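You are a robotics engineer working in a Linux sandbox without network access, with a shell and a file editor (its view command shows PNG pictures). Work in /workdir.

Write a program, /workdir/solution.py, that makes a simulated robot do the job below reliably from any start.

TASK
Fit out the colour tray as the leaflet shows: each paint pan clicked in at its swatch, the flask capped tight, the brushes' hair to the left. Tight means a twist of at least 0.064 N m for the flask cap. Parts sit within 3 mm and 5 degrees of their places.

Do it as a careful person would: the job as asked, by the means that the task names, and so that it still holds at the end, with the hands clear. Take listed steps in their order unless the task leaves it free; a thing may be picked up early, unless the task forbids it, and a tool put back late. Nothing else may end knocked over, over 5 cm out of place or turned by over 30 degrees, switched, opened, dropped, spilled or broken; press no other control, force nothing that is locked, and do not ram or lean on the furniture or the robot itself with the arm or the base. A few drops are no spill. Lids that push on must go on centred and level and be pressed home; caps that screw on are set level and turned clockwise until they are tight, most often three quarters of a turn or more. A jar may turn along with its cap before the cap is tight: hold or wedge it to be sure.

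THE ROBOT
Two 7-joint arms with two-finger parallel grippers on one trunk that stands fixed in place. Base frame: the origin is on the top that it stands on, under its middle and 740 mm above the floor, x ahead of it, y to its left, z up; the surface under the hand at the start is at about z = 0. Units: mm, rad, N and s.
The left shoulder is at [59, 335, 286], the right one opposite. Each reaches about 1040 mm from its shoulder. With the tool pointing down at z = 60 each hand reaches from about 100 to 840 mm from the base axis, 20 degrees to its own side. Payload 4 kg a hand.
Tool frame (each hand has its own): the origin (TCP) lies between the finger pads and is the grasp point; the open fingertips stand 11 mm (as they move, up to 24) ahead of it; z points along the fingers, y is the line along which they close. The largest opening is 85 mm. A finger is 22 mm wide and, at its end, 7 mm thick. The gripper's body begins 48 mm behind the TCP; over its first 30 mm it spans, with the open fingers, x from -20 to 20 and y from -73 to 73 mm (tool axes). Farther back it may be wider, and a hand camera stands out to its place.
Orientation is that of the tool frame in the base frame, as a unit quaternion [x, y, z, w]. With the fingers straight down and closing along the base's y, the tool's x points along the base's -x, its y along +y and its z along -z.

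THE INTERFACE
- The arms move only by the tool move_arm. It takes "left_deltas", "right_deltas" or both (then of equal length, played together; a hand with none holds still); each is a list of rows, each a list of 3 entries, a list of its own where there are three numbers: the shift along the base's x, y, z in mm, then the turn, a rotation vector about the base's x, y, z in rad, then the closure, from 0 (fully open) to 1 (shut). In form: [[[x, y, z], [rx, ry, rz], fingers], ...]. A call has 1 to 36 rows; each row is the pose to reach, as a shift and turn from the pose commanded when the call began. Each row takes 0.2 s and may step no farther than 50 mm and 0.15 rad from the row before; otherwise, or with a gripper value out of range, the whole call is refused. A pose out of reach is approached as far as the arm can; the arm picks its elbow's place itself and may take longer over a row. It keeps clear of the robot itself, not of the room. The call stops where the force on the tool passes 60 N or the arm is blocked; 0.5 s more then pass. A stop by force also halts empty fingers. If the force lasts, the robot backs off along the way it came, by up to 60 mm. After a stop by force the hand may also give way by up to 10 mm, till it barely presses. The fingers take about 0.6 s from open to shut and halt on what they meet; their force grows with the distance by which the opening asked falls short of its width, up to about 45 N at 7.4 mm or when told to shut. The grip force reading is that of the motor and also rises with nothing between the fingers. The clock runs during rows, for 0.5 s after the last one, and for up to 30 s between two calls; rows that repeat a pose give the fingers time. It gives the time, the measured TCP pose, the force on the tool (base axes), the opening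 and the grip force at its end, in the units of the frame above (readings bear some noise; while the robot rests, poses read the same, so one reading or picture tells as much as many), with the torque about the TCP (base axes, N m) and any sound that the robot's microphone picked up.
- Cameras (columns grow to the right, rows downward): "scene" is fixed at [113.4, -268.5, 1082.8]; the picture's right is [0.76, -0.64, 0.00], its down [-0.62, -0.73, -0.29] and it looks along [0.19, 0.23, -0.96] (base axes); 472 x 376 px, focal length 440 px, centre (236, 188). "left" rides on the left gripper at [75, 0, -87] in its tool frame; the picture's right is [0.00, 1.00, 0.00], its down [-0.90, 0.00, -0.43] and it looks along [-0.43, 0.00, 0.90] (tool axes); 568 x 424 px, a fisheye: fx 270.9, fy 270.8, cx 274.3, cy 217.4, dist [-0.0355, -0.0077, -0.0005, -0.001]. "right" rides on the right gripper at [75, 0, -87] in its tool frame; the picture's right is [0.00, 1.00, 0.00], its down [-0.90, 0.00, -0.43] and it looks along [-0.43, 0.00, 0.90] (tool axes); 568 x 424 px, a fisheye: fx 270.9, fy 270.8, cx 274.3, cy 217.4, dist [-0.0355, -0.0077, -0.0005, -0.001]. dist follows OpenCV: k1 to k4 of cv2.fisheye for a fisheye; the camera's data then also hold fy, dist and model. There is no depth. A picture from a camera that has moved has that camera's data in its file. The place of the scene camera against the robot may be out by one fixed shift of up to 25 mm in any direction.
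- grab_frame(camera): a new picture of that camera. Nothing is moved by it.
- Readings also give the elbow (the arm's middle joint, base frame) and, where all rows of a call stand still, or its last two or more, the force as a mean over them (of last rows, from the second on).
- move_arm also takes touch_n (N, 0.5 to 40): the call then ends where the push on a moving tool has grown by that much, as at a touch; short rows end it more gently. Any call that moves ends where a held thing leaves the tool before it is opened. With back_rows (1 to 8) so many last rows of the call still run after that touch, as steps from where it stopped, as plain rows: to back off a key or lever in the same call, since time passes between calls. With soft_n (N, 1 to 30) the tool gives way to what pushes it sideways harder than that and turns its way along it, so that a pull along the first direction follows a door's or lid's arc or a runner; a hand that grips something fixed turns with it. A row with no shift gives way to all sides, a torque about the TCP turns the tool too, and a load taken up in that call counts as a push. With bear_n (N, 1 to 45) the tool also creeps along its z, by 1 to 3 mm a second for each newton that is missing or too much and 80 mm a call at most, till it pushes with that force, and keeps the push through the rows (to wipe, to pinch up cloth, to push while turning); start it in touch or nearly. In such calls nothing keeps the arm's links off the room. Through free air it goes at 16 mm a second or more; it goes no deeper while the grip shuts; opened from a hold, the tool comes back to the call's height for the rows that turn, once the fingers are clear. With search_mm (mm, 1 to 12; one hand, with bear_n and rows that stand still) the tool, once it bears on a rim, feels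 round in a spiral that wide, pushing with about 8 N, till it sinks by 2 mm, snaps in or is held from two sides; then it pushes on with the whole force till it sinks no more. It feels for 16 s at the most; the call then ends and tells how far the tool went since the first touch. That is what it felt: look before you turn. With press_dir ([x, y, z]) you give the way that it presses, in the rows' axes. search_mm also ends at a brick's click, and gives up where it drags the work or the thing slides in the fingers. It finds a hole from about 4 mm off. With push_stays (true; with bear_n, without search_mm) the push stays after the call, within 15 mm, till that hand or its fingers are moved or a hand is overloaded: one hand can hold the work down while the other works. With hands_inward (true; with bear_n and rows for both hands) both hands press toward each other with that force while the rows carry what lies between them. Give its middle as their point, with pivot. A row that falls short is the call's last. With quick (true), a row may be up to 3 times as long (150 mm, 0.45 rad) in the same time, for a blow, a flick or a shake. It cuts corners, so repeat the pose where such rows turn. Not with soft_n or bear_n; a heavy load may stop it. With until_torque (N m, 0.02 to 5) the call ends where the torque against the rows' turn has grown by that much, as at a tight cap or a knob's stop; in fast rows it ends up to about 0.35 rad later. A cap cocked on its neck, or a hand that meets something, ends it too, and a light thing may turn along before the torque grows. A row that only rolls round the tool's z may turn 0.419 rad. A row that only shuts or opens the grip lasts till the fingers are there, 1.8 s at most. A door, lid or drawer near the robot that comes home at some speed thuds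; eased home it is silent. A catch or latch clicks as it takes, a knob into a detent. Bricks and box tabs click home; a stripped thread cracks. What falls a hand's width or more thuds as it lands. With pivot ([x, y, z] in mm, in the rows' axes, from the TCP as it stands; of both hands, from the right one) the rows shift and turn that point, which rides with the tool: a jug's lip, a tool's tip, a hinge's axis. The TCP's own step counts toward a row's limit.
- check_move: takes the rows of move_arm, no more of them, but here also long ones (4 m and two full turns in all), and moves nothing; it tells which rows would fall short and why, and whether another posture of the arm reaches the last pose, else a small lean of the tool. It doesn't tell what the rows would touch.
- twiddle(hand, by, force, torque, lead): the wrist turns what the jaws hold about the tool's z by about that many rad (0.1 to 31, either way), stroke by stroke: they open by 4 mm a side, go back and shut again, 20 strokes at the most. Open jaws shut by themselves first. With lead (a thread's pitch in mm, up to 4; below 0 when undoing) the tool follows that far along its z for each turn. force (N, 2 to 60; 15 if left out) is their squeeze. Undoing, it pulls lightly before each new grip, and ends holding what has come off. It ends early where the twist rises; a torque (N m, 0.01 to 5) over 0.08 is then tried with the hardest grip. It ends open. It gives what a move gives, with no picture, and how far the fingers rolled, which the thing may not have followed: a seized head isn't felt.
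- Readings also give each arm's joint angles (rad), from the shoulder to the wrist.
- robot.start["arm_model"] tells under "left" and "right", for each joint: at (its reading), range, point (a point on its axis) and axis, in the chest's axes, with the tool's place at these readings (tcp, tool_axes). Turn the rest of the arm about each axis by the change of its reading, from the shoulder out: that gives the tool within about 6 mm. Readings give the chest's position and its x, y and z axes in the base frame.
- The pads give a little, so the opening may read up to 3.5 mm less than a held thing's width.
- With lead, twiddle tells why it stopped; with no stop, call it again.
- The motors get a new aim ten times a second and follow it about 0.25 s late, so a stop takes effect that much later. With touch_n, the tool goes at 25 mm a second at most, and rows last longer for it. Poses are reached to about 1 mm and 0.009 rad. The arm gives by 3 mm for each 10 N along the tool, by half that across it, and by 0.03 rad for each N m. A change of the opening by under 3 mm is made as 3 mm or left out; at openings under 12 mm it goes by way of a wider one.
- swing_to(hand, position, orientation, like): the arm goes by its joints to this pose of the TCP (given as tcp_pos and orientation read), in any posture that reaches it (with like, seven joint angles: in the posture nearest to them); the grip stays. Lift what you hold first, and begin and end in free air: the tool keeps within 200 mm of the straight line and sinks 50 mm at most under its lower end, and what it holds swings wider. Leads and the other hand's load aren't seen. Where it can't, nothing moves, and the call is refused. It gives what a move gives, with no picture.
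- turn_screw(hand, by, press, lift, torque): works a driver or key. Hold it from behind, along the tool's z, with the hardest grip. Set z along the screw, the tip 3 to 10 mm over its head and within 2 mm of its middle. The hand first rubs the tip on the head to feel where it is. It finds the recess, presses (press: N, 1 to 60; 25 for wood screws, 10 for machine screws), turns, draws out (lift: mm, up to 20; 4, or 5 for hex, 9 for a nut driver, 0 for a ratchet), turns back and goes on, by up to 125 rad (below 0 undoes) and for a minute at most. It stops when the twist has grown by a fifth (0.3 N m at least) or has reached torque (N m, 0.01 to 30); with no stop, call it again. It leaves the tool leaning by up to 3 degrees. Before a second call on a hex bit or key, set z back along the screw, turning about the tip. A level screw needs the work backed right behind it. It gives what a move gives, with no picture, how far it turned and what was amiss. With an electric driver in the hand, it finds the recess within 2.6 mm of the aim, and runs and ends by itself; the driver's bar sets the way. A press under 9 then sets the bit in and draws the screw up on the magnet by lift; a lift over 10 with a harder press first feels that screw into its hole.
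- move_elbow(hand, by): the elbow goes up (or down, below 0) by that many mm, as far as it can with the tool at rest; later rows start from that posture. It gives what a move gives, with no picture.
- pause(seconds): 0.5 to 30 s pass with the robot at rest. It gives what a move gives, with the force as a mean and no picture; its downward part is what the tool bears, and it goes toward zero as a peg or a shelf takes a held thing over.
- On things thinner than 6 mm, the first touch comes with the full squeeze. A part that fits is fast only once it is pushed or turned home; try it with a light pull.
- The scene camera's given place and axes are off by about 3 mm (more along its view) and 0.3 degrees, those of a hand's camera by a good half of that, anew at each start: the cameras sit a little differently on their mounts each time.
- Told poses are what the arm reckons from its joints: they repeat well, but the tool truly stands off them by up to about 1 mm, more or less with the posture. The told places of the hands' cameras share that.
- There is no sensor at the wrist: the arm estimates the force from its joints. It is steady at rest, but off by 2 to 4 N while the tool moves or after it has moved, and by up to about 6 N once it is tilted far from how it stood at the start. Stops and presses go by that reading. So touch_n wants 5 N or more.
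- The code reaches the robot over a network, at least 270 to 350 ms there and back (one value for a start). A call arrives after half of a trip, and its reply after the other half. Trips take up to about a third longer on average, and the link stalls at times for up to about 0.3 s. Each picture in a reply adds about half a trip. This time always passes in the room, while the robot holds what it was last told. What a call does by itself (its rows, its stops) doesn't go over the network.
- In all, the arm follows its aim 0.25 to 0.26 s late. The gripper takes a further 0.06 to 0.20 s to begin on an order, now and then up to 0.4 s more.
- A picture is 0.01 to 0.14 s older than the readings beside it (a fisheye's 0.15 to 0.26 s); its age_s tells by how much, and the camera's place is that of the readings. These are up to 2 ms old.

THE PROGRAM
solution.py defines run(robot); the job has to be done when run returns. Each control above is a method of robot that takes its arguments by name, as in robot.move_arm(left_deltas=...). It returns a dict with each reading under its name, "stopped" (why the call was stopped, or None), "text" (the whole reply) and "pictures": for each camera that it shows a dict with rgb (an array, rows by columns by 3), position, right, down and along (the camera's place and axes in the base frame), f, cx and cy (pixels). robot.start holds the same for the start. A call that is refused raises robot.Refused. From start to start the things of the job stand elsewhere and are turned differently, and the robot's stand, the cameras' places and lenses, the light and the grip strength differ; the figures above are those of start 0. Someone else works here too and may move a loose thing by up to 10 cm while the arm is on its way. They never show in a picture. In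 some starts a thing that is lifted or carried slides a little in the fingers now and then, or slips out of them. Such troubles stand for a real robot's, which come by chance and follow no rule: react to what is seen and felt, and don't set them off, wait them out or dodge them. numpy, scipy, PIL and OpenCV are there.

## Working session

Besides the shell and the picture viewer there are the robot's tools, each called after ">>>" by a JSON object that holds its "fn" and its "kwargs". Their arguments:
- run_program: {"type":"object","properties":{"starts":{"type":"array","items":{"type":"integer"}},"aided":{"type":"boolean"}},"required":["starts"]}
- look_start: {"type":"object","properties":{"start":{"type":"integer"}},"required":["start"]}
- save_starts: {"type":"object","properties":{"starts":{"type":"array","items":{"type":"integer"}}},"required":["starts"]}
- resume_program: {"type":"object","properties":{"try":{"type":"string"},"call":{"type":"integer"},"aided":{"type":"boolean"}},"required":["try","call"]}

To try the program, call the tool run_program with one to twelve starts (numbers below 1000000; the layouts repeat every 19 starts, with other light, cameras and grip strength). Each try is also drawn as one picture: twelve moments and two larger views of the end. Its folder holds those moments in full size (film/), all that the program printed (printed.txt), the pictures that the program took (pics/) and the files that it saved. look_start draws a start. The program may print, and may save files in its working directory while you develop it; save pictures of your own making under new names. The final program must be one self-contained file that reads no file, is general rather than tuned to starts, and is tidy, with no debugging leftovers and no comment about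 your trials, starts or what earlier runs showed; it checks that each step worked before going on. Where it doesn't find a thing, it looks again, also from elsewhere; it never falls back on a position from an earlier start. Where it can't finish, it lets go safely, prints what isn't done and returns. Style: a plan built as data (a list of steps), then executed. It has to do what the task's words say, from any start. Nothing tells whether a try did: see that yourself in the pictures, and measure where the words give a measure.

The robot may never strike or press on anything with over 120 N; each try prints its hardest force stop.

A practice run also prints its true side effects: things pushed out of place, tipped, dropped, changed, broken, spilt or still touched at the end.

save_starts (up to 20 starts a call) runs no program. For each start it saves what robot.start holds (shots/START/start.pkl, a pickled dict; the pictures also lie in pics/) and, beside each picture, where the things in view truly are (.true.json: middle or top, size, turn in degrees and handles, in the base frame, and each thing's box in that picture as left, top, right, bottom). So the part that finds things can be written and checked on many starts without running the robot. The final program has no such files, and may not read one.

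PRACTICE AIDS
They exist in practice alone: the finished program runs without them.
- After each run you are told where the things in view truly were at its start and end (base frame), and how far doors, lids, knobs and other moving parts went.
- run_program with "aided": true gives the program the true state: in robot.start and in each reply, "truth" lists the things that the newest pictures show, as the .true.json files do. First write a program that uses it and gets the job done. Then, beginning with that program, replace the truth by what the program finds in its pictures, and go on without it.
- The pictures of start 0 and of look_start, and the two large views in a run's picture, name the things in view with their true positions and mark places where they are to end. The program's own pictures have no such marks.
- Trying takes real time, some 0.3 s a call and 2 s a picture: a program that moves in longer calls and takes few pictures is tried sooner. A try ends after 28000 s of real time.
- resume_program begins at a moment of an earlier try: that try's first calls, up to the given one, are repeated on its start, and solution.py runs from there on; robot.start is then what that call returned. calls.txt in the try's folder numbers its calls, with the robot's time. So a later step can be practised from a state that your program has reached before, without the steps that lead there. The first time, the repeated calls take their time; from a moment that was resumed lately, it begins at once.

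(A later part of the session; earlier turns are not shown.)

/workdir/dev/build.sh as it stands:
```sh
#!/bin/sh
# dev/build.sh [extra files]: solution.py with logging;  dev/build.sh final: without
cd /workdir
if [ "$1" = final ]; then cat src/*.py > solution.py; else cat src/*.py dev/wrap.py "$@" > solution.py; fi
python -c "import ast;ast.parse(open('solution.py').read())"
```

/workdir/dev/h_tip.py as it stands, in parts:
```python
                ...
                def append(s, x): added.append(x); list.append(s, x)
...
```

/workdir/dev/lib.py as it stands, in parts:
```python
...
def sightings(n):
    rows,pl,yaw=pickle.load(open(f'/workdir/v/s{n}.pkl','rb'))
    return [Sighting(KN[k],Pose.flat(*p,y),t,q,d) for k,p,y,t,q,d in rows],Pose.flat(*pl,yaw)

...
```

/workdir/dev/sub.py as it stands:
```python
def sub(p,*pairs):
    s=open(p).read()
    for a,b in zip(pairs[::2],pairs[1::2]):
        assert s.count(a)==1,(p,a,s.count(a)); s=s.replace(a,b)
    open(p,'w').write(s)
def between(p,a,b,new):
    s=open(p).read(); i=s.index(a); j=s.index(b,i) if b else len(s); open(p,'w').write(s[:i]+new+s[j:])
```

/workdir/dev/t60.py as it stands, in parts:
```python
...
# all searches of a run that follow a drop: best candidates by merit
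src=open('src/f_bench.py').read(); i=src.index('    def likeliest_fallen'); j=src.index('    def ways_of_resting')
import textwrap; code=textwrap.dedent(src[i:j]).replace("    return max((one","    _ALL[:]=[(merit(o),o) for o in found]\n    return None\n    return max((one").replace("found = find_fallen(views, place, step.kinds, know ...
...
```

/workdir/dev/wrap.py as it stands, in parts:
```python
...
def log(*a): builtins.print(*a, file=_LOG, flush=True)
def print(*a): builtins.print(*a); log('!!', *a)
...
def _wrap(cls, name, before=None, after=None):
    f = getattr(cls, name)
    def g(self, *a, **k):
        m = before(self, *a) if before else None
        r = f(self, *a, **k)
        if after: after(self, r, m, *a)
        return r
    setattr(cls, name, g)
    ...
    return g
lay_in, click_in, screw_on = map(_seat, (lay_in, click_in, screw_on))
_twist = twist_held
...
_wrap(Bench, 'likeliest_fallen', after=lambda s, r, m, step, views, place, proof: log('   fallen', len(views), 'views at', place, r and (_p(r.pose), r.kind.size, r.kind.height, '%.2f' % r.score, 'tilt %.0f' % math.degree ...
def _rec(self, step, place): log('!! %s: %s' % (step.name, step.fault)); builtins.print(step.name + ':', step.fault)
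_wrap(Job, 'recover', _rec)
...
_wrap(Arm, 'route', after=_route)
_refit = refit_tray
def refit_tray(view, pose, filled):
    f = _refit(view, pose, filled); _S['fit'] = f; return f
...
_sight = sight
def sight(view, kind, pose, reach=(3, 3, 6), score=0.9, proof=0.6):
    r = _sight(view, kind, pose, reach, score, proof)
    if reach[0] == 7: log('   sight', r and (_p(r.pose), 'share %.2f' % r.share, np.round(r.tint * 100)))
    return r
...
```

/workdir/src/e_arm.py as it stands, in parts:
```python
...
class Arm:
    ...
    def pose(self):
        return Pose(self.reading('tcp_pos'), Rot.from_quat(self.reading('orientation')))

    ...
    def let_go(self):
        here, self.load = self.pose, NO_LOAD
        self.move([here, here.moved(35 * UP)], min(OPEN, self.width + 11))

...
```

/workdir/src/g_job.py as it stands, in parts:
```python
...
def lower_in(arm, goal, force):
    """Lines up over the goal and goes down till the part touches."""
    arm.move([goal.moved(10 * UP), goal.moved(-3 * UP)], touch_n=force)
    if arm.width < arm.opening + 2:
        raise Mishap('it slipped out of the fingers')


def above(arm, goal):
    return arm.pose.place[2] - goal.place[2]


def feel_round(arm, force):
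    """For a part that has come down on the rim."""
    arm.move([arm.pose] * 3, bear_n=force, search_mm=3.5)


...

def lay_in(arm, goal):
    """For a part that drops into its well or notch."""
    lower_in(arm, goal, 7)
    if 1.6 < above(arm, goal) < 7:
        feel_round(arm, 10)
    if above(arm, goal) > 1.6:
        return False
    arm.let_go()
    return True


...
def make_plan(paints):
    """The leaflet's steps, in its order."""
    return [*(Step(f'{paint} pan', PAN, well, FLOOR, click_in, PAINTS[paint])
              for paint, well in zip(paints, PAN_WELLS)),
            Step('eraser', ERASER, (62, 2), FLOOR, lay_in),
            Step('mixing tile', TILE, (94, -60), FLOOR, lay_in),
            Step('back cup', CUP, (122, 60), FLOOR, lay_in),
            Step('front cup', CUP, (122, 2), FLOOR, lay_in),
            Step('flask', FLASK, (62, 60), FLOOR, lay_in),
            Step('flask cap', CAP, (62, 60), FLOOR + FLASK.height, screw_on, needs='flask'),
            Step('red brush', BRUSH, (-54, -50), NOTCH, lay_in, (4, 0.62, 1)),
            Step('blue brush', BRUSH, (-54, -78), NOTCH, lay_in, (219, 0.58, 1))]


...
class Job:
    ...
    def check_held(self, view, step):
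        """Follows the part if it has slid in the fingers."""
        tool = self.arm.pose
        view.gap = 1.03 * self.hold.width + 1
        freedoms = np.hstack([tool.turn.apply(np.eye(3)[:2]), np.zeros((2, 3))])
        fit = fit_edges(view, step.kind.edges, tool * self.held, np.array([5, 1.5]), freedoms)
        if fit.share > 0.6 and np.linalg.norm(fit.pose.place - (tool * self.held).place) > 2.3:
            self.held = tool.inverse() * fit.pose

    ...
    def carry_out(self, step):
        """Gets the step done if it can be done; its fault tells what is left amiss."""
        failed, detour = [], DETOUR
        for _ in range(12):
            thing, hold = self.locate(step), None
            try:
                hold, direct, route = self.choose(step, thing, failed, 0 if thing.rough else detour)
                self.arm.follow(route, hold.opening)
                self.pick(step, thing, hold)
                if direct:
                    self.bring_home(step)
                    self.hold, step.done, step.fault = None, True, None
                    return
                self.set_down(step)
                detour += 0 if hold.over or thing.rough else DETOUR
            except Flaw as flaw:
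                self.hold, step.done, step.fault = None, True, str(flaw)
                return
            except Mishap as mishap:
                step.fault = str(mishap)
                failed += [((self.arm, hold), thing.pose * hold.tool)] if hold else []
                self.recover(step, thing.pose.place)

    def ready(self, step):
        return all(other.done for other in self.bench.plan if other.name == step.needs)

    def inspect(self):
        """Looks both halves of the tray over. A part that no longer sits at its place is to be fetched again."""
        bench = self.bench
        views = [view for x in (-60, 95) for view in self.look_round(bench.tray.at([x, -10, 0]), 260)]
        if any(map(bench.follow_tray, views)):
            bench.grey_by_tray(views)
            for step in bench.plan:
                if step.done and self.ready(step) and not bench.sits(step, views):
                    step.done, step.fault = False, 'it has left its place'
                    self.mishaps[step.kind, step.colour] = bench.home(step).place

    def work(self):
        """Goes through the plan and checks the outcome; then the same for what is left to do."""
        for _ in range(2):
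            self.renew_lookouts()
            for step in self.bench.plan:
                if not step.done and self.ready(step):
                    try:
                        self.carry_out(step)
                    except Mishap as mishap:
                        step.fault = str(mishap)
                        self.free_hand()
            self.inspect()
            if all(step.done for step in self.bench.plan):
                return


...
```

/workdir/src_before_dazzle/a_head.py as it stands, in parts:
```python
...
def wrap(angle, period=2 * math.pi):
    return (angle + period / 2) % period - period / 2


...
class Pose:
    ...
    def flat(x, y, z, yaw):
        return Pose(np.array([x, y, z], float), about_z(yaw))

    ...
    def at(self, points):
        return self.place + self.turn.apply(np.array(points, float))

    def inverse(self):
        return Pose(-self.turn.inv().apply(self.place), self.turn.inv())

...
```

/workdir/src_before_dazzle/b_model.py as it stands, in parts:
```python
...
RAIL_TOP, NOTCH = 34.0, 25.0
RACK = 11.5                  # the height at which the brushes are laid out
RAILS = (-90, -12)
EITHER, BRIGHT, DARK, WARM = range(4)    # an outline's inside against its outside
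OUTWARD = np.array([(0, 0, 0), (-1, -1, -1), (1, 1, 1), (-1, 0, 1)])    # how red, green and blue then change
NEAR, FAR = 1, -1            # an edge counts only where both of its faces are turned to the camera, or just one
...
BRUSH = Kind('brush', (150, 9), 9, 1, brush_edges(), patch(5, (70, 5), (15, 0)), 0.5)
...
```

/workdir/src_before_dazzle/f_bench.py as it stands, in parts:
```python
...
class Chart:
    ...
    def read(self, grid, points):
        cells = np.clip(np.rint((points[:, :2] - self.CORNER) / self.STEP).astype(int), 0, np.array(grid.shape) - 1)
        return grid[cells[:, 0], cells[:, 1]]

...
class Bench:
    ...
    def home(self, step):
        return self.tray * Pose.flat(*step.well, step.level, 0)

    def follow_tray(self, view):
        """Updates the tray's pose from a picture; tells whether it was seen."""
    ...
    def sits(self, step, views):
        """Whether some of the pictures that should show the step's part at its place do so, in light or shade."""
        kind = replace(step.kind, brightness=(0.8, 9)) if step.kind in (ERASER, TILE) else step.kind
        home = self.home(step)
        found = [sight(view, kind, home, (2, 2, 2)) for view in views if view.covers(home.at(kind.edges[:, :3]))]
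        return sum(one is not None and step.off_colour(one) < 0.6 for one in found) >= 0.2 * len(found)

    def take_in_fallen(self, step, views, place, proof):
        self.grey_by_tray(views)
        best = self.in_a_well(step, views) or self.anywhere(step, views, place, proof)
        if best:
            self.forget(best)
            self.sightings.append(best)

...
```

View /workdir/runs/043_start3013/film.png

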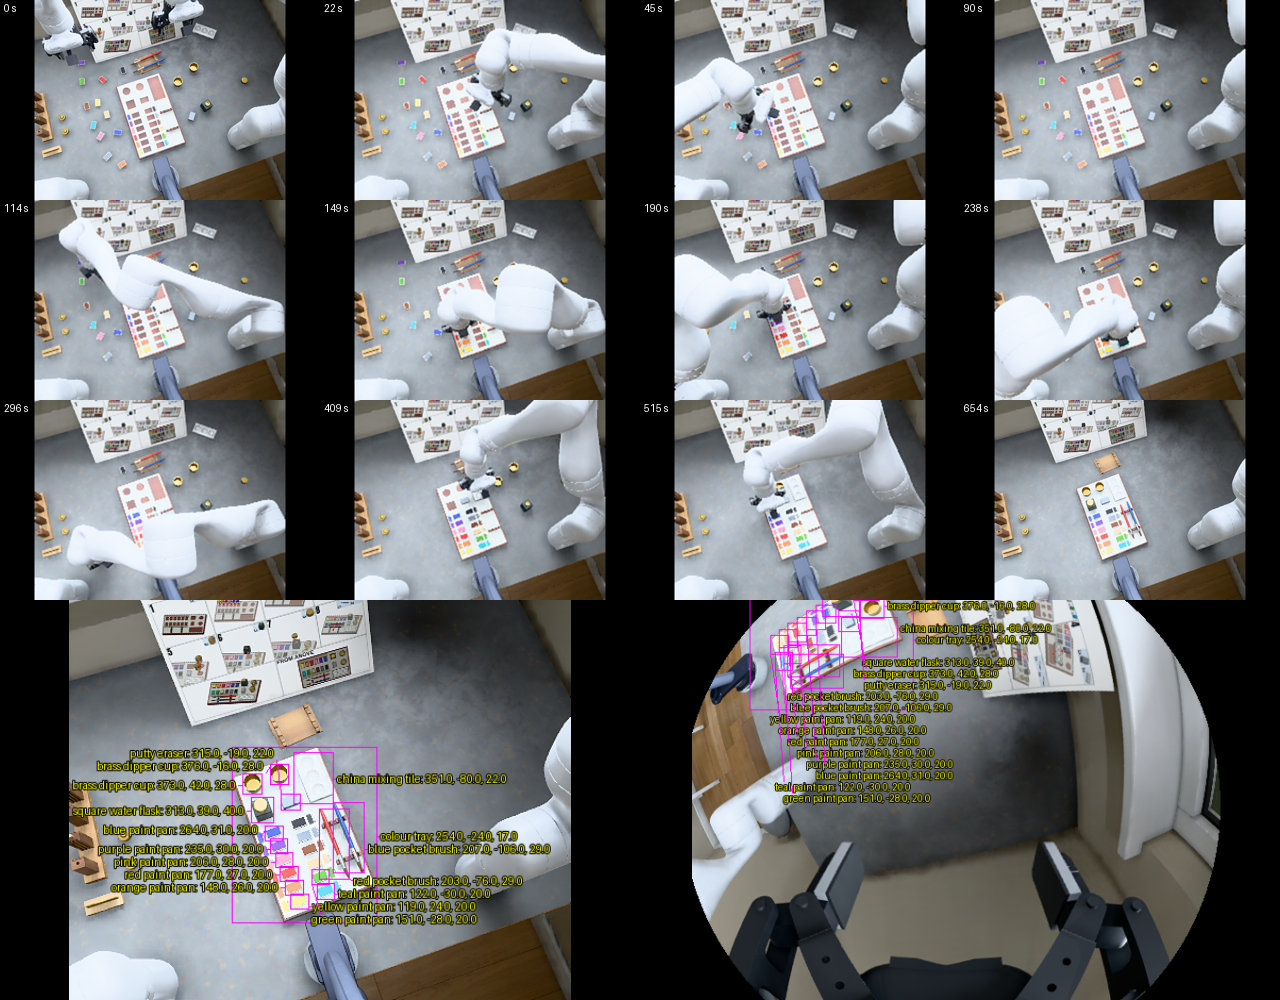

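```bash
cd /workdir && time timeout 550 python dev/t67.py 036 037 043 045 2>&1 | cut -c1-200
```

```text
2041 red end -53.0 sd 0.2 n5 | held +0.1 sh 0.77 seen 0.87 cam@tail || blu end -53.3 sd 0.3 n5 | held +0.8 sh 0.74 seen 0.85 cam@tail
2042 red end -54.8 sd 0.3 n5 | held -0.4 sh 0.64 seen 0.72 cam@tail || blu end -54.8 sd 0.2 n5 | held -0.4 sh 0.67 seen 0.72 cam@tail
2043 red end -53.5 sd 0.2 n5 | held -0.1 sh 0.87 seen 0.72 cam@tail || blu end -53.8 sd 0.2 n5 | held -0.1 sh 0.79 seen 0.72 cam@tail
2044 red end -53.0 sd 0.3 n9 | held +0.4 sh 0.75 seen 0.74 cam@tail || blu end -54.7 sd 0.2 n8 | held +0.2 sh 0.72 seen 0.74 cam@tail
2045 red end -53.7 sd 0.2 n5 | held +0.2 sh 0.69 seen 0.72 cam@tail || blu end -52.9 sd 0.3 n5 | held +0.6 sh 0.66 seen 0.76 cam@tail
2046 red end -53.8 sd 0.3 n5 | held +0.7 sh 0.70 seen 0.74 cam@tail || blu end -53.5 sd 0.2 n5 | held +0.7 sh 0.67 seen 0.72 cam@tail
2047 red end -51.9 sd 0.2 n5 | held +1.2 sh 0.56 seen 1.00 cam@tail || blu end -53.8 sd 0.2 n5 | held +0.8 sh 0.56 seen 1.00 cam@tail
2048 red end -54.0 sd 0.2 n5 | held +0.2 sh 0.69 seen 0.72 cam@tail || blu end -53.2 sd 0.2 n5 | held +0.9 sh 0.75 seen 0.74 cam@tail
2049 red end -54.1 sd 0.1 n6 | held +3.4 sh 0.78 seen 0.74 cam@tail || blu end -53.4 sd 0.1 n6 | held +0.6 sh 0.64 seen 0.72 cam@tail
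2050 red end -53.2 sd 0.1 n5 | held +0.2 sh 0.82 seen 0.72 cam@tail || blu end -53.9 sd 0.2 n4 | held -0.3 sh 0.77 seen 0.72 cam@tail
2051 red end -53.5 sd 0.5 n9 | held +0.3 sh 0.70 seen 0.87 cam@tail || blu end -54.2 sd 0.5 n9 | held -0.3 sh 0.75 seen 0.89 cam@tail
2052 red end -52.7 sd 0.3 n8 | held +0.9 sh 0.69 seen 0.72 cam@tail || blu end -52.8 sd 0.5 n7 | held +1.2 sh 0.69 seen 0.72 cam@tail
2053 red end -52.7 sd 0.2 n6 | held +0.8 sh 0.82 seen 0.72 cam@tail || blu end -53.5 sd 0.2 n5 | held +0.8 sh 0.74 seen 0.72 cam@tail
2054 red end -52.9 sd 0.4 n9 | held +0.5 sh 0.61 seen 0.81 cam@tail || blu end -53.0 sd 0.4 n9 | held +1.0 sh 0.61 seen 0.81 cam@tail
2055 red end -53.6 sd 0.5 n7 | held +0.4 sh 0.62 seen 0.89 cam@tail || blu end -52.9 sd 0.3 n7 | held +0.5 sh 0.64 seen 0.87 cam@tail
2056 red end -54.1 sd 0.4 n9 | held +0.1 sh 0.69 seen 0.72 cam@tail || blu end -54.2 sd 0.4 n8 | held -0.3 sh 0.64 seen 0.72 cam@tail
2057 red end -54.0 sd 0.3 n6 | held +0.3 sh 0.72 seen 0.72 cam@tail || blu end -54.8 sd 0.3 n6 | held -0.5 sh 0.82 seen 0.63 cam@hair
2058 red end -54.1 sd 0.4 n9 | held -1.5 sh 0.79 seen 0.72 cam@tail || blu end -53.7 sd 0.4 n9 | held -0.0 sh 0.82 seen 0.72 cam@tail
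3006 red end -53.3 sd 0.3 n9 | held +1.0 sh 0.59 seen 1.00 cam@tail || blu end -53.5 sd 0.4 n9 | held +0.9 sh 0.61 seen 1.00 cam@tail
3013 red end -53.2 sd 0.4 n9 | held +1.2 sh 0.72 seen 0.72 cam@tail || blu end -50.5 sd 0.4 n9 | held -0.1 sh 0.72 seen 0.72 cam@tail
3027 red end -54.0 sd 0.4 n9 | held -0.1 sh 0.79 seen 0.72 cam@tail || blu end -53.6 sd 0.4 n10 | held +1.0 sh 0.69 seen 0.72 cam@tail
3069 red end -54.2 sd 0.2 n5 | held -0.5 sh 0.82 seen 0.72 cam@tail || blu end -54.6 sd 0.2 n5 | held -0.4 sh 0.85 seen 0.72 cam@tail
22 red end -54.5 sd 0.4 n7 | held -0.5 sh 0.85 seen 0.72 cam@tail || blu end -52.5 sd 0.4 n7 | held +0.3 sh 0.79 seen 0.72 cam@tail
real	0m58.596s
user	1m8.161s
sys	0m2.752s
```

```bash
cd /workdir && for d in runs/03[4-7]* runs/04[35]*; do echo $d $(awk '/== red brush/,/== inspect/' $d/log.txt | grep -c search_mm) $(grep -c search_mm $d/log.txt); done | column -c 200; cat dev/h_late.py
```

```text
_follow = Arm.follow
def _slip_follow(arm, route, opening=None):
    step = _S['step']
    if step and step.name in _SLIPS and arm.opening < arm.width - 2 and _S['job'].bench.off_limits(route[-1].place):
        back = _SLIPS.pop(step.name); goal = route[-1].place
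        k = next((k for k, p in enumerate(route) if apart(p.place, goal) <= back and k > 1), len(route) - 2)
        k = min(k, len(route) - 2); w = arm.width + 12
        poses = [p for leg in itertools.pairwise([arm.pose, *route[:k + 2]]) for p in line(*leg)]
        if len(poses) > 30: arm.move(poses[:-12]); poses = poses[-12:]
        rows = arm.rows(poses)
        for row in rows[arm.side + '_deltas'][-2:]: row[2] = 1 - w / 85
        arm.reply = arm.robot.move_arm(**rows); arm.opening = w
        log('   dropped'); raise Mishap('test drop')
    return _follow(arm, route, opening)
Arm.follow = _slip_follow
_wrap(Job, 'survey', lambda s: _S.update(job=s))
_SLIPS = {}
_real_run = _run
def _run(robot):
    import os
    n = int(os.getcwd().split('start')[-1]); rng = np.random.default_rng(n)
    for s in make_plan(list(PAINTS)):
        if rng.random() < 0.55: _SLIPS[s.name] = rng.uniform(20, 120)
    log('   cases', _SLIPS); _S['cap'] = 2600
    _real_run(robot)bash: column: command not found
```

```bash
cd /workdir && cp -r src src_before_brush && cat > /tmp/e1.py <<'E'
exec(open('dev/sub.py').read())
sub('src/g_job.py', '''def lay_in(arm, goal):
    """For a part that drops into its well or notch."""
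    lower_in(arm, goal, 7)
    if 1.6 < above(arm, goal) < 7:
        feel_round(arm, 10)
    if above(arm, goal) > 1.6:
        return False
    arm.let_go()
    return True
''', '''def sink_in(arm, goal):
    """Tells whether the part has gone down into its well or notch."""
    lower_in(arm, goal, 7)
    if 1.6 < above(arm, goal) < 7:
        feel_round(arm, 10)
    return above(arm, goal) <= 1.6


def lay_in(arm, goal):
    """For a part that drops into its well."""
    if not sink_in(arm, goal):
        return False
    arm.let_go()
    return True


def lay_across(arm, goal):
    """For a brush. Its notches don't guide it lengthwise, so it is laid anew if it has shifted that way."""
    if not sink_in(arm, goal):
        return False
    along, aside, _ = goal.inverse().at(arm.pose.place)
    if abs(along) > 1.2:
        return lay_in(arm, goal * Pose.flat(0, aside, 0, 0))
    arm.let_go()
    return True
''',
'''(-54, -50), NOTCH, lay_in,''', '''(-54.7, -50), NOTCH, lay_across,''',
'''(-54, -78), NOTCH, lay_in,''', '''(-54.7, -78), NOTCH, lay_across,''',
'''        if fit.share > 0.6 and np.linalg.norm(fit.pose.place - (tool * self.held).place) > 2.3:
''', '''        slide = np.linalg.norm(fit.pose.place - (tool * self.held).place)
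        if fit.share > 0.6 and slide > (1.0 if step.kind is BRUSH else 2.3):
''',
'''                step.fault = str(mishap)
                failed +=''', '''                step.fault = str(mishap)
                print(f'{step.name}: {mishap}; trying again')
                failed +=''',
'''            for step in bench.plan:
                if step.done and self.ready(step) and not bench.sits(step, views):
                    step.done, step.fault = False, 'it has left its place'
                    self.mishaps[step.kind, step.colour] = bench.home(step).place
''', '''            for step in bench.plan:
                if step.done and self.ready(step) and (bench.shifted(step, views) or not bench.sits(step, views)):
                    step.done, step.fault = False, 'it is not at its place'
                    print(f'{step.name}: {step.fault} at the check')
                    self.mishaps[step.kind, step.colour] = bench.home(step).place
''')
sub('src/f_bench.py', '''    def take_in_fallen(''', '''    def shifted(self, step, views):
        """Whether the step's part is a brush that lies too far along its notches; it then counts as a loose thing."""
        found = []
        for view in views if step.kind is BRUSH else ():
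            one = self.follow_tray(view) and sight(view, BRUSH, self.home(step), (5, 2, 2))
            if one:
                found.append((self.home(step).inverse().at(one.pose.place)[0], one))
        if len(found) < 3:
            return False
        shift, one = sorted(found, key=lambda row: row[0])[len(found) // 2]
        if abs(shift) > BRUSH_PLAY:
            self.sightings.append(replace(one, votes=[one.share] * len(found)))
        return abs(shift) > BRUSH_PLAY

    def take_in_fallen(''')
sub('src/b_model.py', '''RAILS = (-90, -12)
''', '''RAILS = (-90, -12)
BRUSH_PLAY = 2.1             # how far off its place a brush may be seen to lie
''')
sub('dev/wrap.py', "; builtins.print(step.name + ':', step.fault)", "", "def _rec(self, step, place): log('!! %s: %s' % (step.name, step.fault))", "def _rec(self, step, place): pass", "'it has left its place'", "'it is not at its place'")
E
python /tmp/e1.py; cat dev/sub.py; grep -n "_rec" dev/*.py | head; cat dev/sum.py
```

```text
def sub(p,*pairs):
    s=open(p).read()
    for a,b in zip(pairs[::2],pairs[1::2]):
        assert s.count(a)==1,(p,a,s.count(a)); s=s.replace(a,b)
    open(p,'w').write(s)
def between(p,a,b,new):
    s=open(p).read(); i=s.index(a); j=s.index(b,i) if b else len(s); open(p,'w').write(s[:i]+new+s[j:])
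dev/wrap.py:56:def _rec(self, step, place): pass
dev/wrap.py:57:_wrap(Job, 'recover', _rec)
import sys,re,glob
for pat in sys.argv[1:]:
  for d in sorted(glob.glob('/workdir/runs/'+pat+'*')):
    L=open(d+'/log.txt').read().split('\n'); out=[]; t=0; cur=None; things=0
    for l in L:
        g=re.match(r'#(\d+) ([\d.]+) ([lr]) ',l)
        if g: t=float(g[2]); n=g[1]
        if l.startswith('== '):
            if cur: out.append('%s %ds%s'%(cur[0],t-cur[1],cur[2]))
            cur=[l[3:].split(' cpu')[0].replace(' pan',''),t,'']
            if not out: out.append('survey %ds'%t)
        if l.startswith('   things'):
            things+=1
            if things==1: out0=[x for x in l[10:].split(' MISSING')[0].split('; ') if '?' in x]+[l.split('MISSING')[1].strip()]
            elif cur: cur[2]+=' look'
        if cur is None:
            if l.startswith('!!'): out.append(l)
            continue
        if l.startswith('   take'): w=l.split(); cur[2]+=' '+w[-6][0]+('' if w[-1]=='direct' else '>'+w[-2])
        if 'search_mm' in l: cur[2]+=' S'
        elif 'bear_n' in l: cur[2]+=' P'
        if l.startswith('   seat'): w=l.split(); cur[2]+=' %s%s'%('' if w[1]=='True' else 'FAIL#%s:'%n,w[3])
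        if l.startswith('   fallen'): cur[2]+=' F'+('-' if l.endswith('None') else '')
        if ' swing_to' in l: cur[2]+=' UNTW'
        if 'leant' in l: cur[2]+=' LEANT#'+n
        if l.startswith('   twist'): cur[2]+=' T'+l.split()[1]
        if l.startswith('   held'):
            m=re.findall(r'\[[^]]*\]',l)
            if m[0]!=m[1]: cur[2]+=' slid#%s%s'%(n,m[1])
        if l.startswith('!!'): cur[2]+=' !#%s %s!'%(n,l.split(': ',1)[-1][:70])
        if 'heard' in l and 'snap' not in l: cur[2]+=' #%s %s'%(n,re.search(r'heard[^\']*',l)[0])
        if g and re.search(r'stopped in',l) and 'touch' not in l.split('stopped in')[1] and 'search_mm' not in l: cur[2]+=' STOP#%s %s'%(n,l.split('hand): ')[-1][:40])
    out.append('%s %ds%s'%(cur[0],t-cur[1],cur[2]))
    print(d.split('/')[-1],out0,' | '.join(out),'|',L[-2])
```

```bash
cd /workdir && cat > /tmp/e2.py <<'E'
exec(open('dev/sub.py').read())
between('src/f_bench.py', '    def shifted(', '    def take_in_fallen(', '''    def slid_brush(self, step, views):
        """The step's brush if it lies too far along its notches, against the tray in the same pictures; or None."""
        found = []
        for view in views:
            one = self.follow_tray(view) and sight(view, BRUSH, self.home(step), (5, 2, 2))
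            if one:
                found.append((self.home(step).inverse().at(one.pose.place)[0], one))
        if len(found) < 3:
            return None
        shift, one = sorted(found, key=lambda row: row[0])[len(found) // 2]
        return replace(one, votes=[one.share] * len(found)) if abs(shift) > BRUSH_PLAY else None

''')
between('src/g_job.py', '''            for step in bench.plan:
                if step.done and self.ready(step) and (''', '    def work(', '''            for step in (step for step in bench.plan if step.done and self.ready(step)):
                slid = step.kind is BRUSH and bench.slid_brush(step, views)
                if slid:
                    bench.sightings.append(slid)
                if slid or not bench.sits(step, views):
                    step.done, step.fault = False, 'it is not at its place'
                    self.mishaps[step.kind, step.colour] = bench.home(step).place
                    print(f'{step.name}: {step.fault} at the check')

''')
sub('dev/wrap.py', "def _rec(self, step, place): pass\n_wrap(Job, 'recover', _rec)\n", "", "lay_in, click_in, screw_on = map(_seat, (lay_in, click_in, screw_on))", "lay_in, click_in, screw_on, lay_across = map(_seat, (lay_in, click_in, screw_on, lay_across))",
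 ", lambda s, r, m: [log('!! %s: LEFT' % k.name) for k in s.bench.plan if k.fault == 'it is not at its place'])", ")")
open('dev/wrap.py','a').write('''
def _slid(s, r, m, step, views):
    xs = []
    for v in views:
        o = _follow_tray(s, v) and _sight(v, BRUSH, s.home(step), (5, 2, 2))
        if o: xs.append(s.home(step).inverse().at(o.pose.place)[0])
    log('   slid', step.name, bool(r), np.array(xs))
_wrap(Bench, 'slid_brush', after=_slid)
''')
sub('dev/wrap.py', "_refit = refit_tray\n", "_refit = refit_tray; _follow_tray = Bench.follow_tray\n")
E
python /tmp/e2.py
cat > dev/h_brush.py <<'E'

_co = Job.carry_out
def _only(self, step):
    if step.kind is BRUSH: _co(self, step)
Job.carry_out = _only
_OFF = [(-3.5, -1.7), (4, 1.7)]
_la = lay_across
def lay_across(arm, goal):
    if _OFF: goal = goal * Pose.flat(*_OFF.pop(), 0, 0)
    return _la(arm, goal)
E
dev/build.sh dev/h_brush.py; awk 'length>120' src/*.py | wc -l
```

```text
0
```

>>> {"fn": "run_program", "kwargs": {"starts": [3013,2047]}}

```text
start 3013: the program ran to its end; ended at 227 s after 158 calls; force stops 0; side effects: none; picture: runs/046_start3013/film.png
truly, at the start (base frame, mm): colour tray middle [259.0, -21.0, 17.0], turned 1.0 degrees; square water flask middle [217.0, -248.0, 26.0], turned 13.0 degrees; brass dipper cup middle [351.0, -174.0, 14.0], turned -58.0 degrees; brass dipper cup middle [392.0, -260.0, 14.0], turned 126.0 degrees; putty eraser middle [196.0, -179.0, 8.0], turned 52.0 degrees; china mixing tile middle [546.0, -371.0, 8.0], turned 48.0 degrees; red pocket brush middle [499.0, -80.0, 16.0], turned -83.0 degrees; blue pocket brush middle [462.0, -84.0, 16.0], turned -83.0 degrees; yellow paint pan middle [374.0, 167.0, 6.0], turned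 -103.0 degrees; orange paint pan middle [104.0, 140.0, 6.0], turned 15.0 degrees; red paint pan middle [466.0, 123.0, 6.0], turned -59.0 degrees; pink paint pan middle [236.0, 191.0, 6.0], turned -137.0 degrees; purple paint pan middle [570.0, 188.0, 6.0], turned -8.0 degrees; blue paint pan middle [229.0, 122.0, 6.0], turned 154.0 degrees; teal paint pan middle [287.0, 206.0, 6.0], turned -117.0 degrees; green paint pan middle [485.0, 206.0, 6.0], turned -102.0 degrees
truly, at the end (base frame, mm): colour tray middle [259.0, -21.0, 17.0], turned 1.0 degrees; square water flask middle [217.0, -248.0, 26.0], turned 13.0 degrees; brass dipper cup middle [351.0, -174.0, 14.0], turned -58.0 degrees; brass dipper cup middle [392.0, -260.0, 14.0], turned 126.0 degrees; putty eraser middle [196.0, -179.0, 8.0], turned 52.0 degrees; china mixing tile middle [546.0, -371.0, 8.0], turned 48.0 degrees; red pocket brush middle [205.0, -71.0, 29.0], turned 1.0 degrees; blue pocket brush middle [204.0, -100.0, 29.0], turned 1.0 degrees; yellow paint pan middle [374.0, 167.0, 6.0], turned -103.0 degrees; orange paint pan middle [104.0, 140.0, 6.0], turned 15.0 degrees; red paint pan middle [466.0, 123.0, 6.0], turned -59.0 degrees; pink paint pan middle [236.0, 191.0, 6.0], turned -137.0 degrees; purple paint pan middle [570.0, 188.0, 6.0], turned -8.0 degrees; blue paint pan middle [229.0, 122.0, 6.0], turned 154.0 degrees; teal paint pan middle [287.0, 206.0, 6.0], turned -117.0 degrees; green paint pan middle [485.0, 206.0, 6.0], turned -102.0 degrees
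red brush: it is not at its place at the check
blue brush: it is not at its place at the check
Not done: yellow pan (not begun)
Not done: orange pan (not begun)
Not done: red pan (not begun)
Not done: pink pan (not begun)
Not done: purple pan (not begun)
Not done: blue pan (not begun)
Not done: teal pan (not begun)
Not done: green pan (not begun)
Not done: buff pan (not begun)
Not done: umber pan (not begun)
Not done: grey pan (not begun)
Not done: black pan (not begun)
Not done: eraser (not begun)
Not done: mixing tile (not begun)
Not done: back cup (not begun)
Not done: front cup (not begun)
Not done: flask (not begun)
Not done: flask cap (not begun)

start 2047: the program ran to its end; ended at 212 s after 166 calls; force stops 0; side effects: none; picture: runs/046_start2047/film.png
truly, at the start (base frame, mm): colour tray middle [347.0, -72.0, 17.0], turned -90.0 degrees; square water flask middle [179.0, -199.0, 26.0], turned 122.0 degrees; brass dipper cup middle [344.0, -349.0, 14.0], turned 45.0 degrees; brass dipper cup middle [424.0, -287.0, 14.0], turned -111.0 degrees; putty eraser middle [490.0, -224.0, 8.0], turned -85.0 degrees; china mixing tile middle [441.0, -450.0, 8.0], turned -91.0 degrees; red pocket brush middle [515.0, -85.0, 16.0], turned -91.0 degrees; blue pocket brush middle [478.0, -84.0, 16.0], turned -91.0 degrees; yellow paint pan middle [402.0, 170.0, 6.0], turned -90.0 degrees; orange paint pan middle [151.0, 225.0, 6.0], turned -2.0 degrees; red paint pan middle [510.0, 86.0, 6.0], turned -116.0 degrees; pink paint pan middle [342.0, 166.0, 6.0], turned -89.0 degrees; purple paint pan middle [546.0, 304.0, 6.0], turned 84.0 degrees; blue paint pan middle [160.0, 54.0, 6.0], turned -92.0 degrees; teal paint pan middle [281.0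, 164.0, 6.0], turned 71.0 degrees; green paint pan middle [460.0, 177.0, 6.0], turned 163.0 degrees
truly, at the end (base frame, mm): colour tray middle [345.0, -73.0, 17.0], turned -90.0 degrees; square water flask middle [179.0, -199.0, 26.0], turned 122.0 degrees; brass dipper cup middle [344.0, -349.0, 14.0], turned 45.0 degrees; brass dipper cup middle [424.0, -287.0, 14.0], turned -111.0 degrees; putty eraser middle [490.0, -224.0, 8.0], turned -85.0 degrees; china mixing tile middle [441.0, -450.0, 8.0], turned -91.0 degrees; red pocket brush middle [295.0, -18.0, 29.0], turned -90.0 degrees; blue pocket brush middle [266.0, -18.0, 29.0], turned -90.0 degrees; yellow paint pan middle [402.0, 170.0, 6.0], turned -90.0 degrees; orange paint pan middle [151.0, 225.0, 6.0], turned -2.0 degrees; red paint pan middle [510.0, 86.0, 6.0], turned -116.0 degrees; pink paint pan middle [342.0, 166.0, 6.0], turned -89.0 degrees; purple paint pan middle [546.0, 304.0, 6.0], turned 84.0 degrees; blue paint pan middle [160.0, 54.0, 6.0], turned -92.0 degrees; teal paint pan middle [281.0, 164.0, 6.0], turned 71.0 degrees; green paint pan middle [460.0, 177.0, 6.0], turned 163.0 degrees
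red brush: it is not at its place at the check
blue brush: it is not at its place at the check
Not done: yellow pan (not begun)
Not done: orange pan (not begun)
Not done: red pan (not begun)
Not done: pink pan (not begun)
Not done: purple pan (not begun)
Not done: blue pan (not begun)
Not done: teal pan (not begun)
Not done: green pan (not begun)
Not done: buff pan (not begun)
Not done: umber pan (not begun)
Not done: grey pan (not begun)
Not done: black pan (not begun)
Not done: eraser (not begun)
Not done: mixing tile (not begun)
Not done: back cup (not begun)
Not done: front cup (not begun)
Not done: flask (not begun)
Not done: flask cap (not begun)
```

```bash
cd /workdir && for d in runs/046*; do echo $d; awk '/== red brush/,0' $d/log.txt | grep "touch_n\|search_mm\|seat\|slid\|held\|take\|==" | cut -c1-170; done
```

```text
runs/046_start2047
== red brush cpu 17
   take [515.5 -86.9  11.5] -91.7 (150, 9) q1.03 4 left w 9 lean 0 direct
#45 68.2 l 2 {'touch_n': 12} [515.4 -83.1  35.2] [88.2 -0.2] w 21.6 F [ 0.5 -0.5  1.7] Mz -0.11   q [38 57 -8 66  8 57 44]
   held [-0.1  0.  23.8] -> [ 1.1  0.7 23.8] part at [296.8 -18.   39. ] -90.8 tray [346.2 -71.6   0. ] -90.5
#50 75.6 l 2 {'touch_n': 7} [296.5 -19.   48. ] [89.7 -0.2] w 8.7 F [2.3 1.  5.2] Mz -0.05   q [ 50  37  -7 110   8  33  26]
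   seat True above -0.8
== blue brush cpu 17
   take [478.8 -84.7  11.5] -91.8 (150, 9) q1.04 4 left w 9 lean 0 direct
#55 83.3 l 2 {'touch_n': 12} [478.2 -82.   35.7] [89.   0.3] w 22.5 F [0.6 0.1 2.2] Mz 0.11   q [39 53 -8 74  8 52 40]
   held [ 0.2  0.  24.3] -> [ 0.2  0.  24.3] part at [268.2 -16.3  38.7] -90.5 tray [346.4 -71.8   0. ] -90.5
#60 90.8 l 2 {'touch_n': 7} [270.  -12.8  53.4] [89.5  0.1] w 8.7 F [ 0.7 -0.4 -0.5] Mz -0.09 stopped in row 2 (left hand): touch  q [ 53  35  -7 114   8  30  23]
#61 100.1 l 3 {'bear_n': 10, 'search_mm': 3.5} [265.2 -11.4  47.8] [89.7 -0.6] w 8.7 F [1.4 0.  1. ] Mz -0.24 stopped in row 3 (left hand): it sank and bears again, or is
#62 101.8 l 2 {'touch_n': 7} [265.8 -13.3  48. ] [89.7  0.1] w 8.7 F [ 1.9 -1.   3.9] Mz -0.13   q [ 53  35  -7 114   9  30  22]
   seat True above -1.3
   seat True above -1.3
== inspect cpu 18
   slid red brush True [2.  3.5 2.  3.3 3.4 2.5 3.4 3.1 2.8 2.6]
   slid blue brush True [-2.9 -2.6 -2.7 -3.3 -3.  -2.7 -3.  -3.1 -2.3]
== red brush cpu 20
   take [295.  -20.4  25. ] -90.3 (150, 9) q1.13 10 left w 9 lean 0 direct
#107 147.2 l 2 {'touch_n': 12} [295.1 -20.4  49.2] [89.4  0.1] w 21.9 F [ 0.5 -0.2  1.1] Mz -0.16   q [ 57  36   2 110  -2  32  37]
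   held [ 0.2  0.  24.1] -> [ 0.2  0.  24.1] part at [294.1 -17.   39.3] -90.1 tray [344.5 -71.9   0. ] -90.2
#112 153.1 l 2 {'touch_n': 7} [295.4 -16.6  49. ] [89.9 -0.2] w 8.7 F [0.4 0.4 0.5] Mz -0.14 stopped in row 2 (left hand): touch  q [ 57  36   2 110  -3  32  37]
   seat True above -0.1
== blue brush cpu 21
   take [265.  -14.2  25. ] -90.2 (150, 9) q1.14 9 left w 9 lean 0 direct
#117 159.4 l 2 {'touch_n': 12} [265.1 -13.2  49.3] [89.9 -0.1] w 22.8 F [ 0.5 -0.7  0.5] Mz 0.02   q [ 60  35   2 114  -2  30  33]
   held [ 0.4  0.  24.6] -> [ 0.4  0.  24.6] part at [266.3 -16.9  38.8] -90.6 tray [344.4 -72.2   0. ] -90.2
#122 165.3 l 2 {'touch_n': 7} [266.4 -16.7  49.1] [89.8 -0.4] w 8.7 F [0.1 0.2 0.8] Mz -0.11 stopped in row 2 (left hand): touch  q [ 60  35   1 113  -1  31  32]
   seat True above -0.5
== inspect cpu 21
   slid red brush False [ 0.1  0.3  0.2 -0.3 -0.3 -0.2 -0.2 -0.2 -0.2  0.5]
   slid blue brush False [ 0.7  1.   0.2  0.3 -0.   0.4  0.3 -0.5  0.6]
runs/046_start3013
== red brush cpu 18
   take [498.6 -79.2  11.5] -82.9 (150, 9) q1.03 4 left w 9 lean 0 direct
#43 70.0 l 2 {'touch_n': 12} [497.7 -80.   35.6] [-262.8   -0.2] w 22.2 F [-1.6  0.4  0.1] Mz 0.28   q [38 55 -9 70 10 55 33]
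   held [-0.3  0.  24.2] -> [-0.3  0.  24.2] part at [204.8 -71.9  39.1] 0.8 tray [258.2 -21.1   0. ] 0.8
#48 78.2 l 2 {'touch_n': 7} [208.9 -72.5  48.7] [-179.2   -0.1] w 9.0 F [-1.1  2.8  1.9] Mz 0.26 stopped in row 2 (left hand): touch  q [ 77  37  11 109 -11  34 -59]
   seat True above -0.5
== blue brush cpu 19
   take [461.7 -83.6  11.5] -82.9 (150, 9) q1.02 5 left w 9 lean 0 direct
#53 87.1 l 2 {'touch_n': 12} [459.2 -83.8  36. ] [-263.4    0.2] w 22.2 F [-0.5  0.3  0. ] Mz 0.11   q [40 52 -9 77  9 51 30]
   held [-0.4 -0.  25. ] -> [-0.4 -0.  25. ] part at [203.9 -99.3  38.7] 0.9 tray [258.3 -21.1   0. ] 0.8
#58 95.6 l 2 {'touch_n': 7} [ 201.6 -100.4   49.3] [-179.2    0.1] w 9.0 F [-1.2 -3.5  0.4] Mz 0.18 stopped in row 2 (left hand): touch  q [ 79  39  11 104 -12  36 -61]
   seat True above -0.7
== inspect cpu 20
   slid red brush True [4.6 4.4 4.8 4.8 4.6 4.9 4.7 5.4]
   slid blue brush True [-3.2 -3.7 -3.5 -3.3 -3.7 -2.9 -3.4 -2.4]
== red brush cpu 37
   take [209.4 -71.7  25. ] 0.6 (150, 9) q1.13 8 left w 9 lean 0 direct
#102 157.8 l 2 {'touch_n': 12} [209.  -71.3  49.2] [-179.1   -0.1] w 21.4 F [-1.5 -1.   0.1] Mz 0.29   q [ 75  37   8 109  -9  34 -61]
   held [-0.4 -0.  24.4] -> [-0.4 -0.  24.4] part at [204.1 -72.2  39. ] 0.9 tray [258.2 -20.7   0. ] 0.8
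#107 163.7 l 2 {'touch_n': 7} [205.2 -71.9  49.4] [-179.1    0.1] w 9.0 F [-1.3  1.6  5.9] Mz 0.15   q [ 75  36   8 110  -9  33 -62]
   seat True above -0.0
== blue brush cpu 37
   take [ 201.9 -100.3   25. ] 0.8 (150, 9) q1.12 8 left w 9 lean 0 direct
#112 170.8 l 2 {'touch_n': 12} [201.7 -99.6  48.5] [-179.1   -0.2] w 22.2 F [-1.8  0.6 -0.4] Mz 0.35   q [ 77  39   8 104  -8  36 -64]
   held [-0.2  0.  23.8] -> [-0.2  0.  23.8] part at [205.2 -98.9  39.2] 1.0 tray [258.2 -20.2   0. ] 0.7
#117 176.8 l 2 {'touch_n': 7} [203.4 -99.8  48.7] [-179.5   -0.2] w 9.0 F [ 0.  -1.   5.4] Mz 0.2   q [ 76  39   7 104  -8  36 -63]
   seat True above -0.1
== inspect cpu 38
   slid red brush False [0.7 0.6 0.6 0.9 0.6 0.8 1.4 0.7 0.7 1.5]
   slid blue brush False [-1.5 -1.  -1.4 -1.1 -1.6 -1.2 -0.6 -1.2 -1.4 -0.5]
```

```bash
cd /workdir
dev/build.sh final && wc -l solution.py && python -m pyflakes solution.py 2>&1 | head; grep -n "print(" solution.py; grep -n -i "start\b\|trial\|run 0\|earlier\|debug\|TODO" solution.py | head -20
```

```text
1896 solution.py
python3.13: No module named pyflakes
1847:                print(f'{step.name}: {mishap}; trying again')
1867:                    print(f'{step.name}: {step.fault} at the check')
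1891:            print(f'Stopped: {trouble}')
1893:        print('Not done: the whole job')
1896:            print(f'Not done: {step.name} ({step.fault})')
717:def line(start, goal):
718:    spin = (goal.turn * start.turn.inv()).as_rotvec()
719:    return steps_along(lambda t: start.moved(t * (goal.place - start.place), t * spin))
727:        self.reply = robot.start
732:        self.dazzled = np.median(robot.start['pictures'][side]['rgb'][10:240, 110:450]) > GLARE
818:        start, (a, b) = self.pose, self.ends(goal, height)
820:        poses = [raised(start, height)] * 2 if height > start.place[2] + 5 else []
1602:    def ranked(self, ways, arm, step, hold, start):
1604:        roll, home = arm.polar(start)[3], self.bench.home(step)
```

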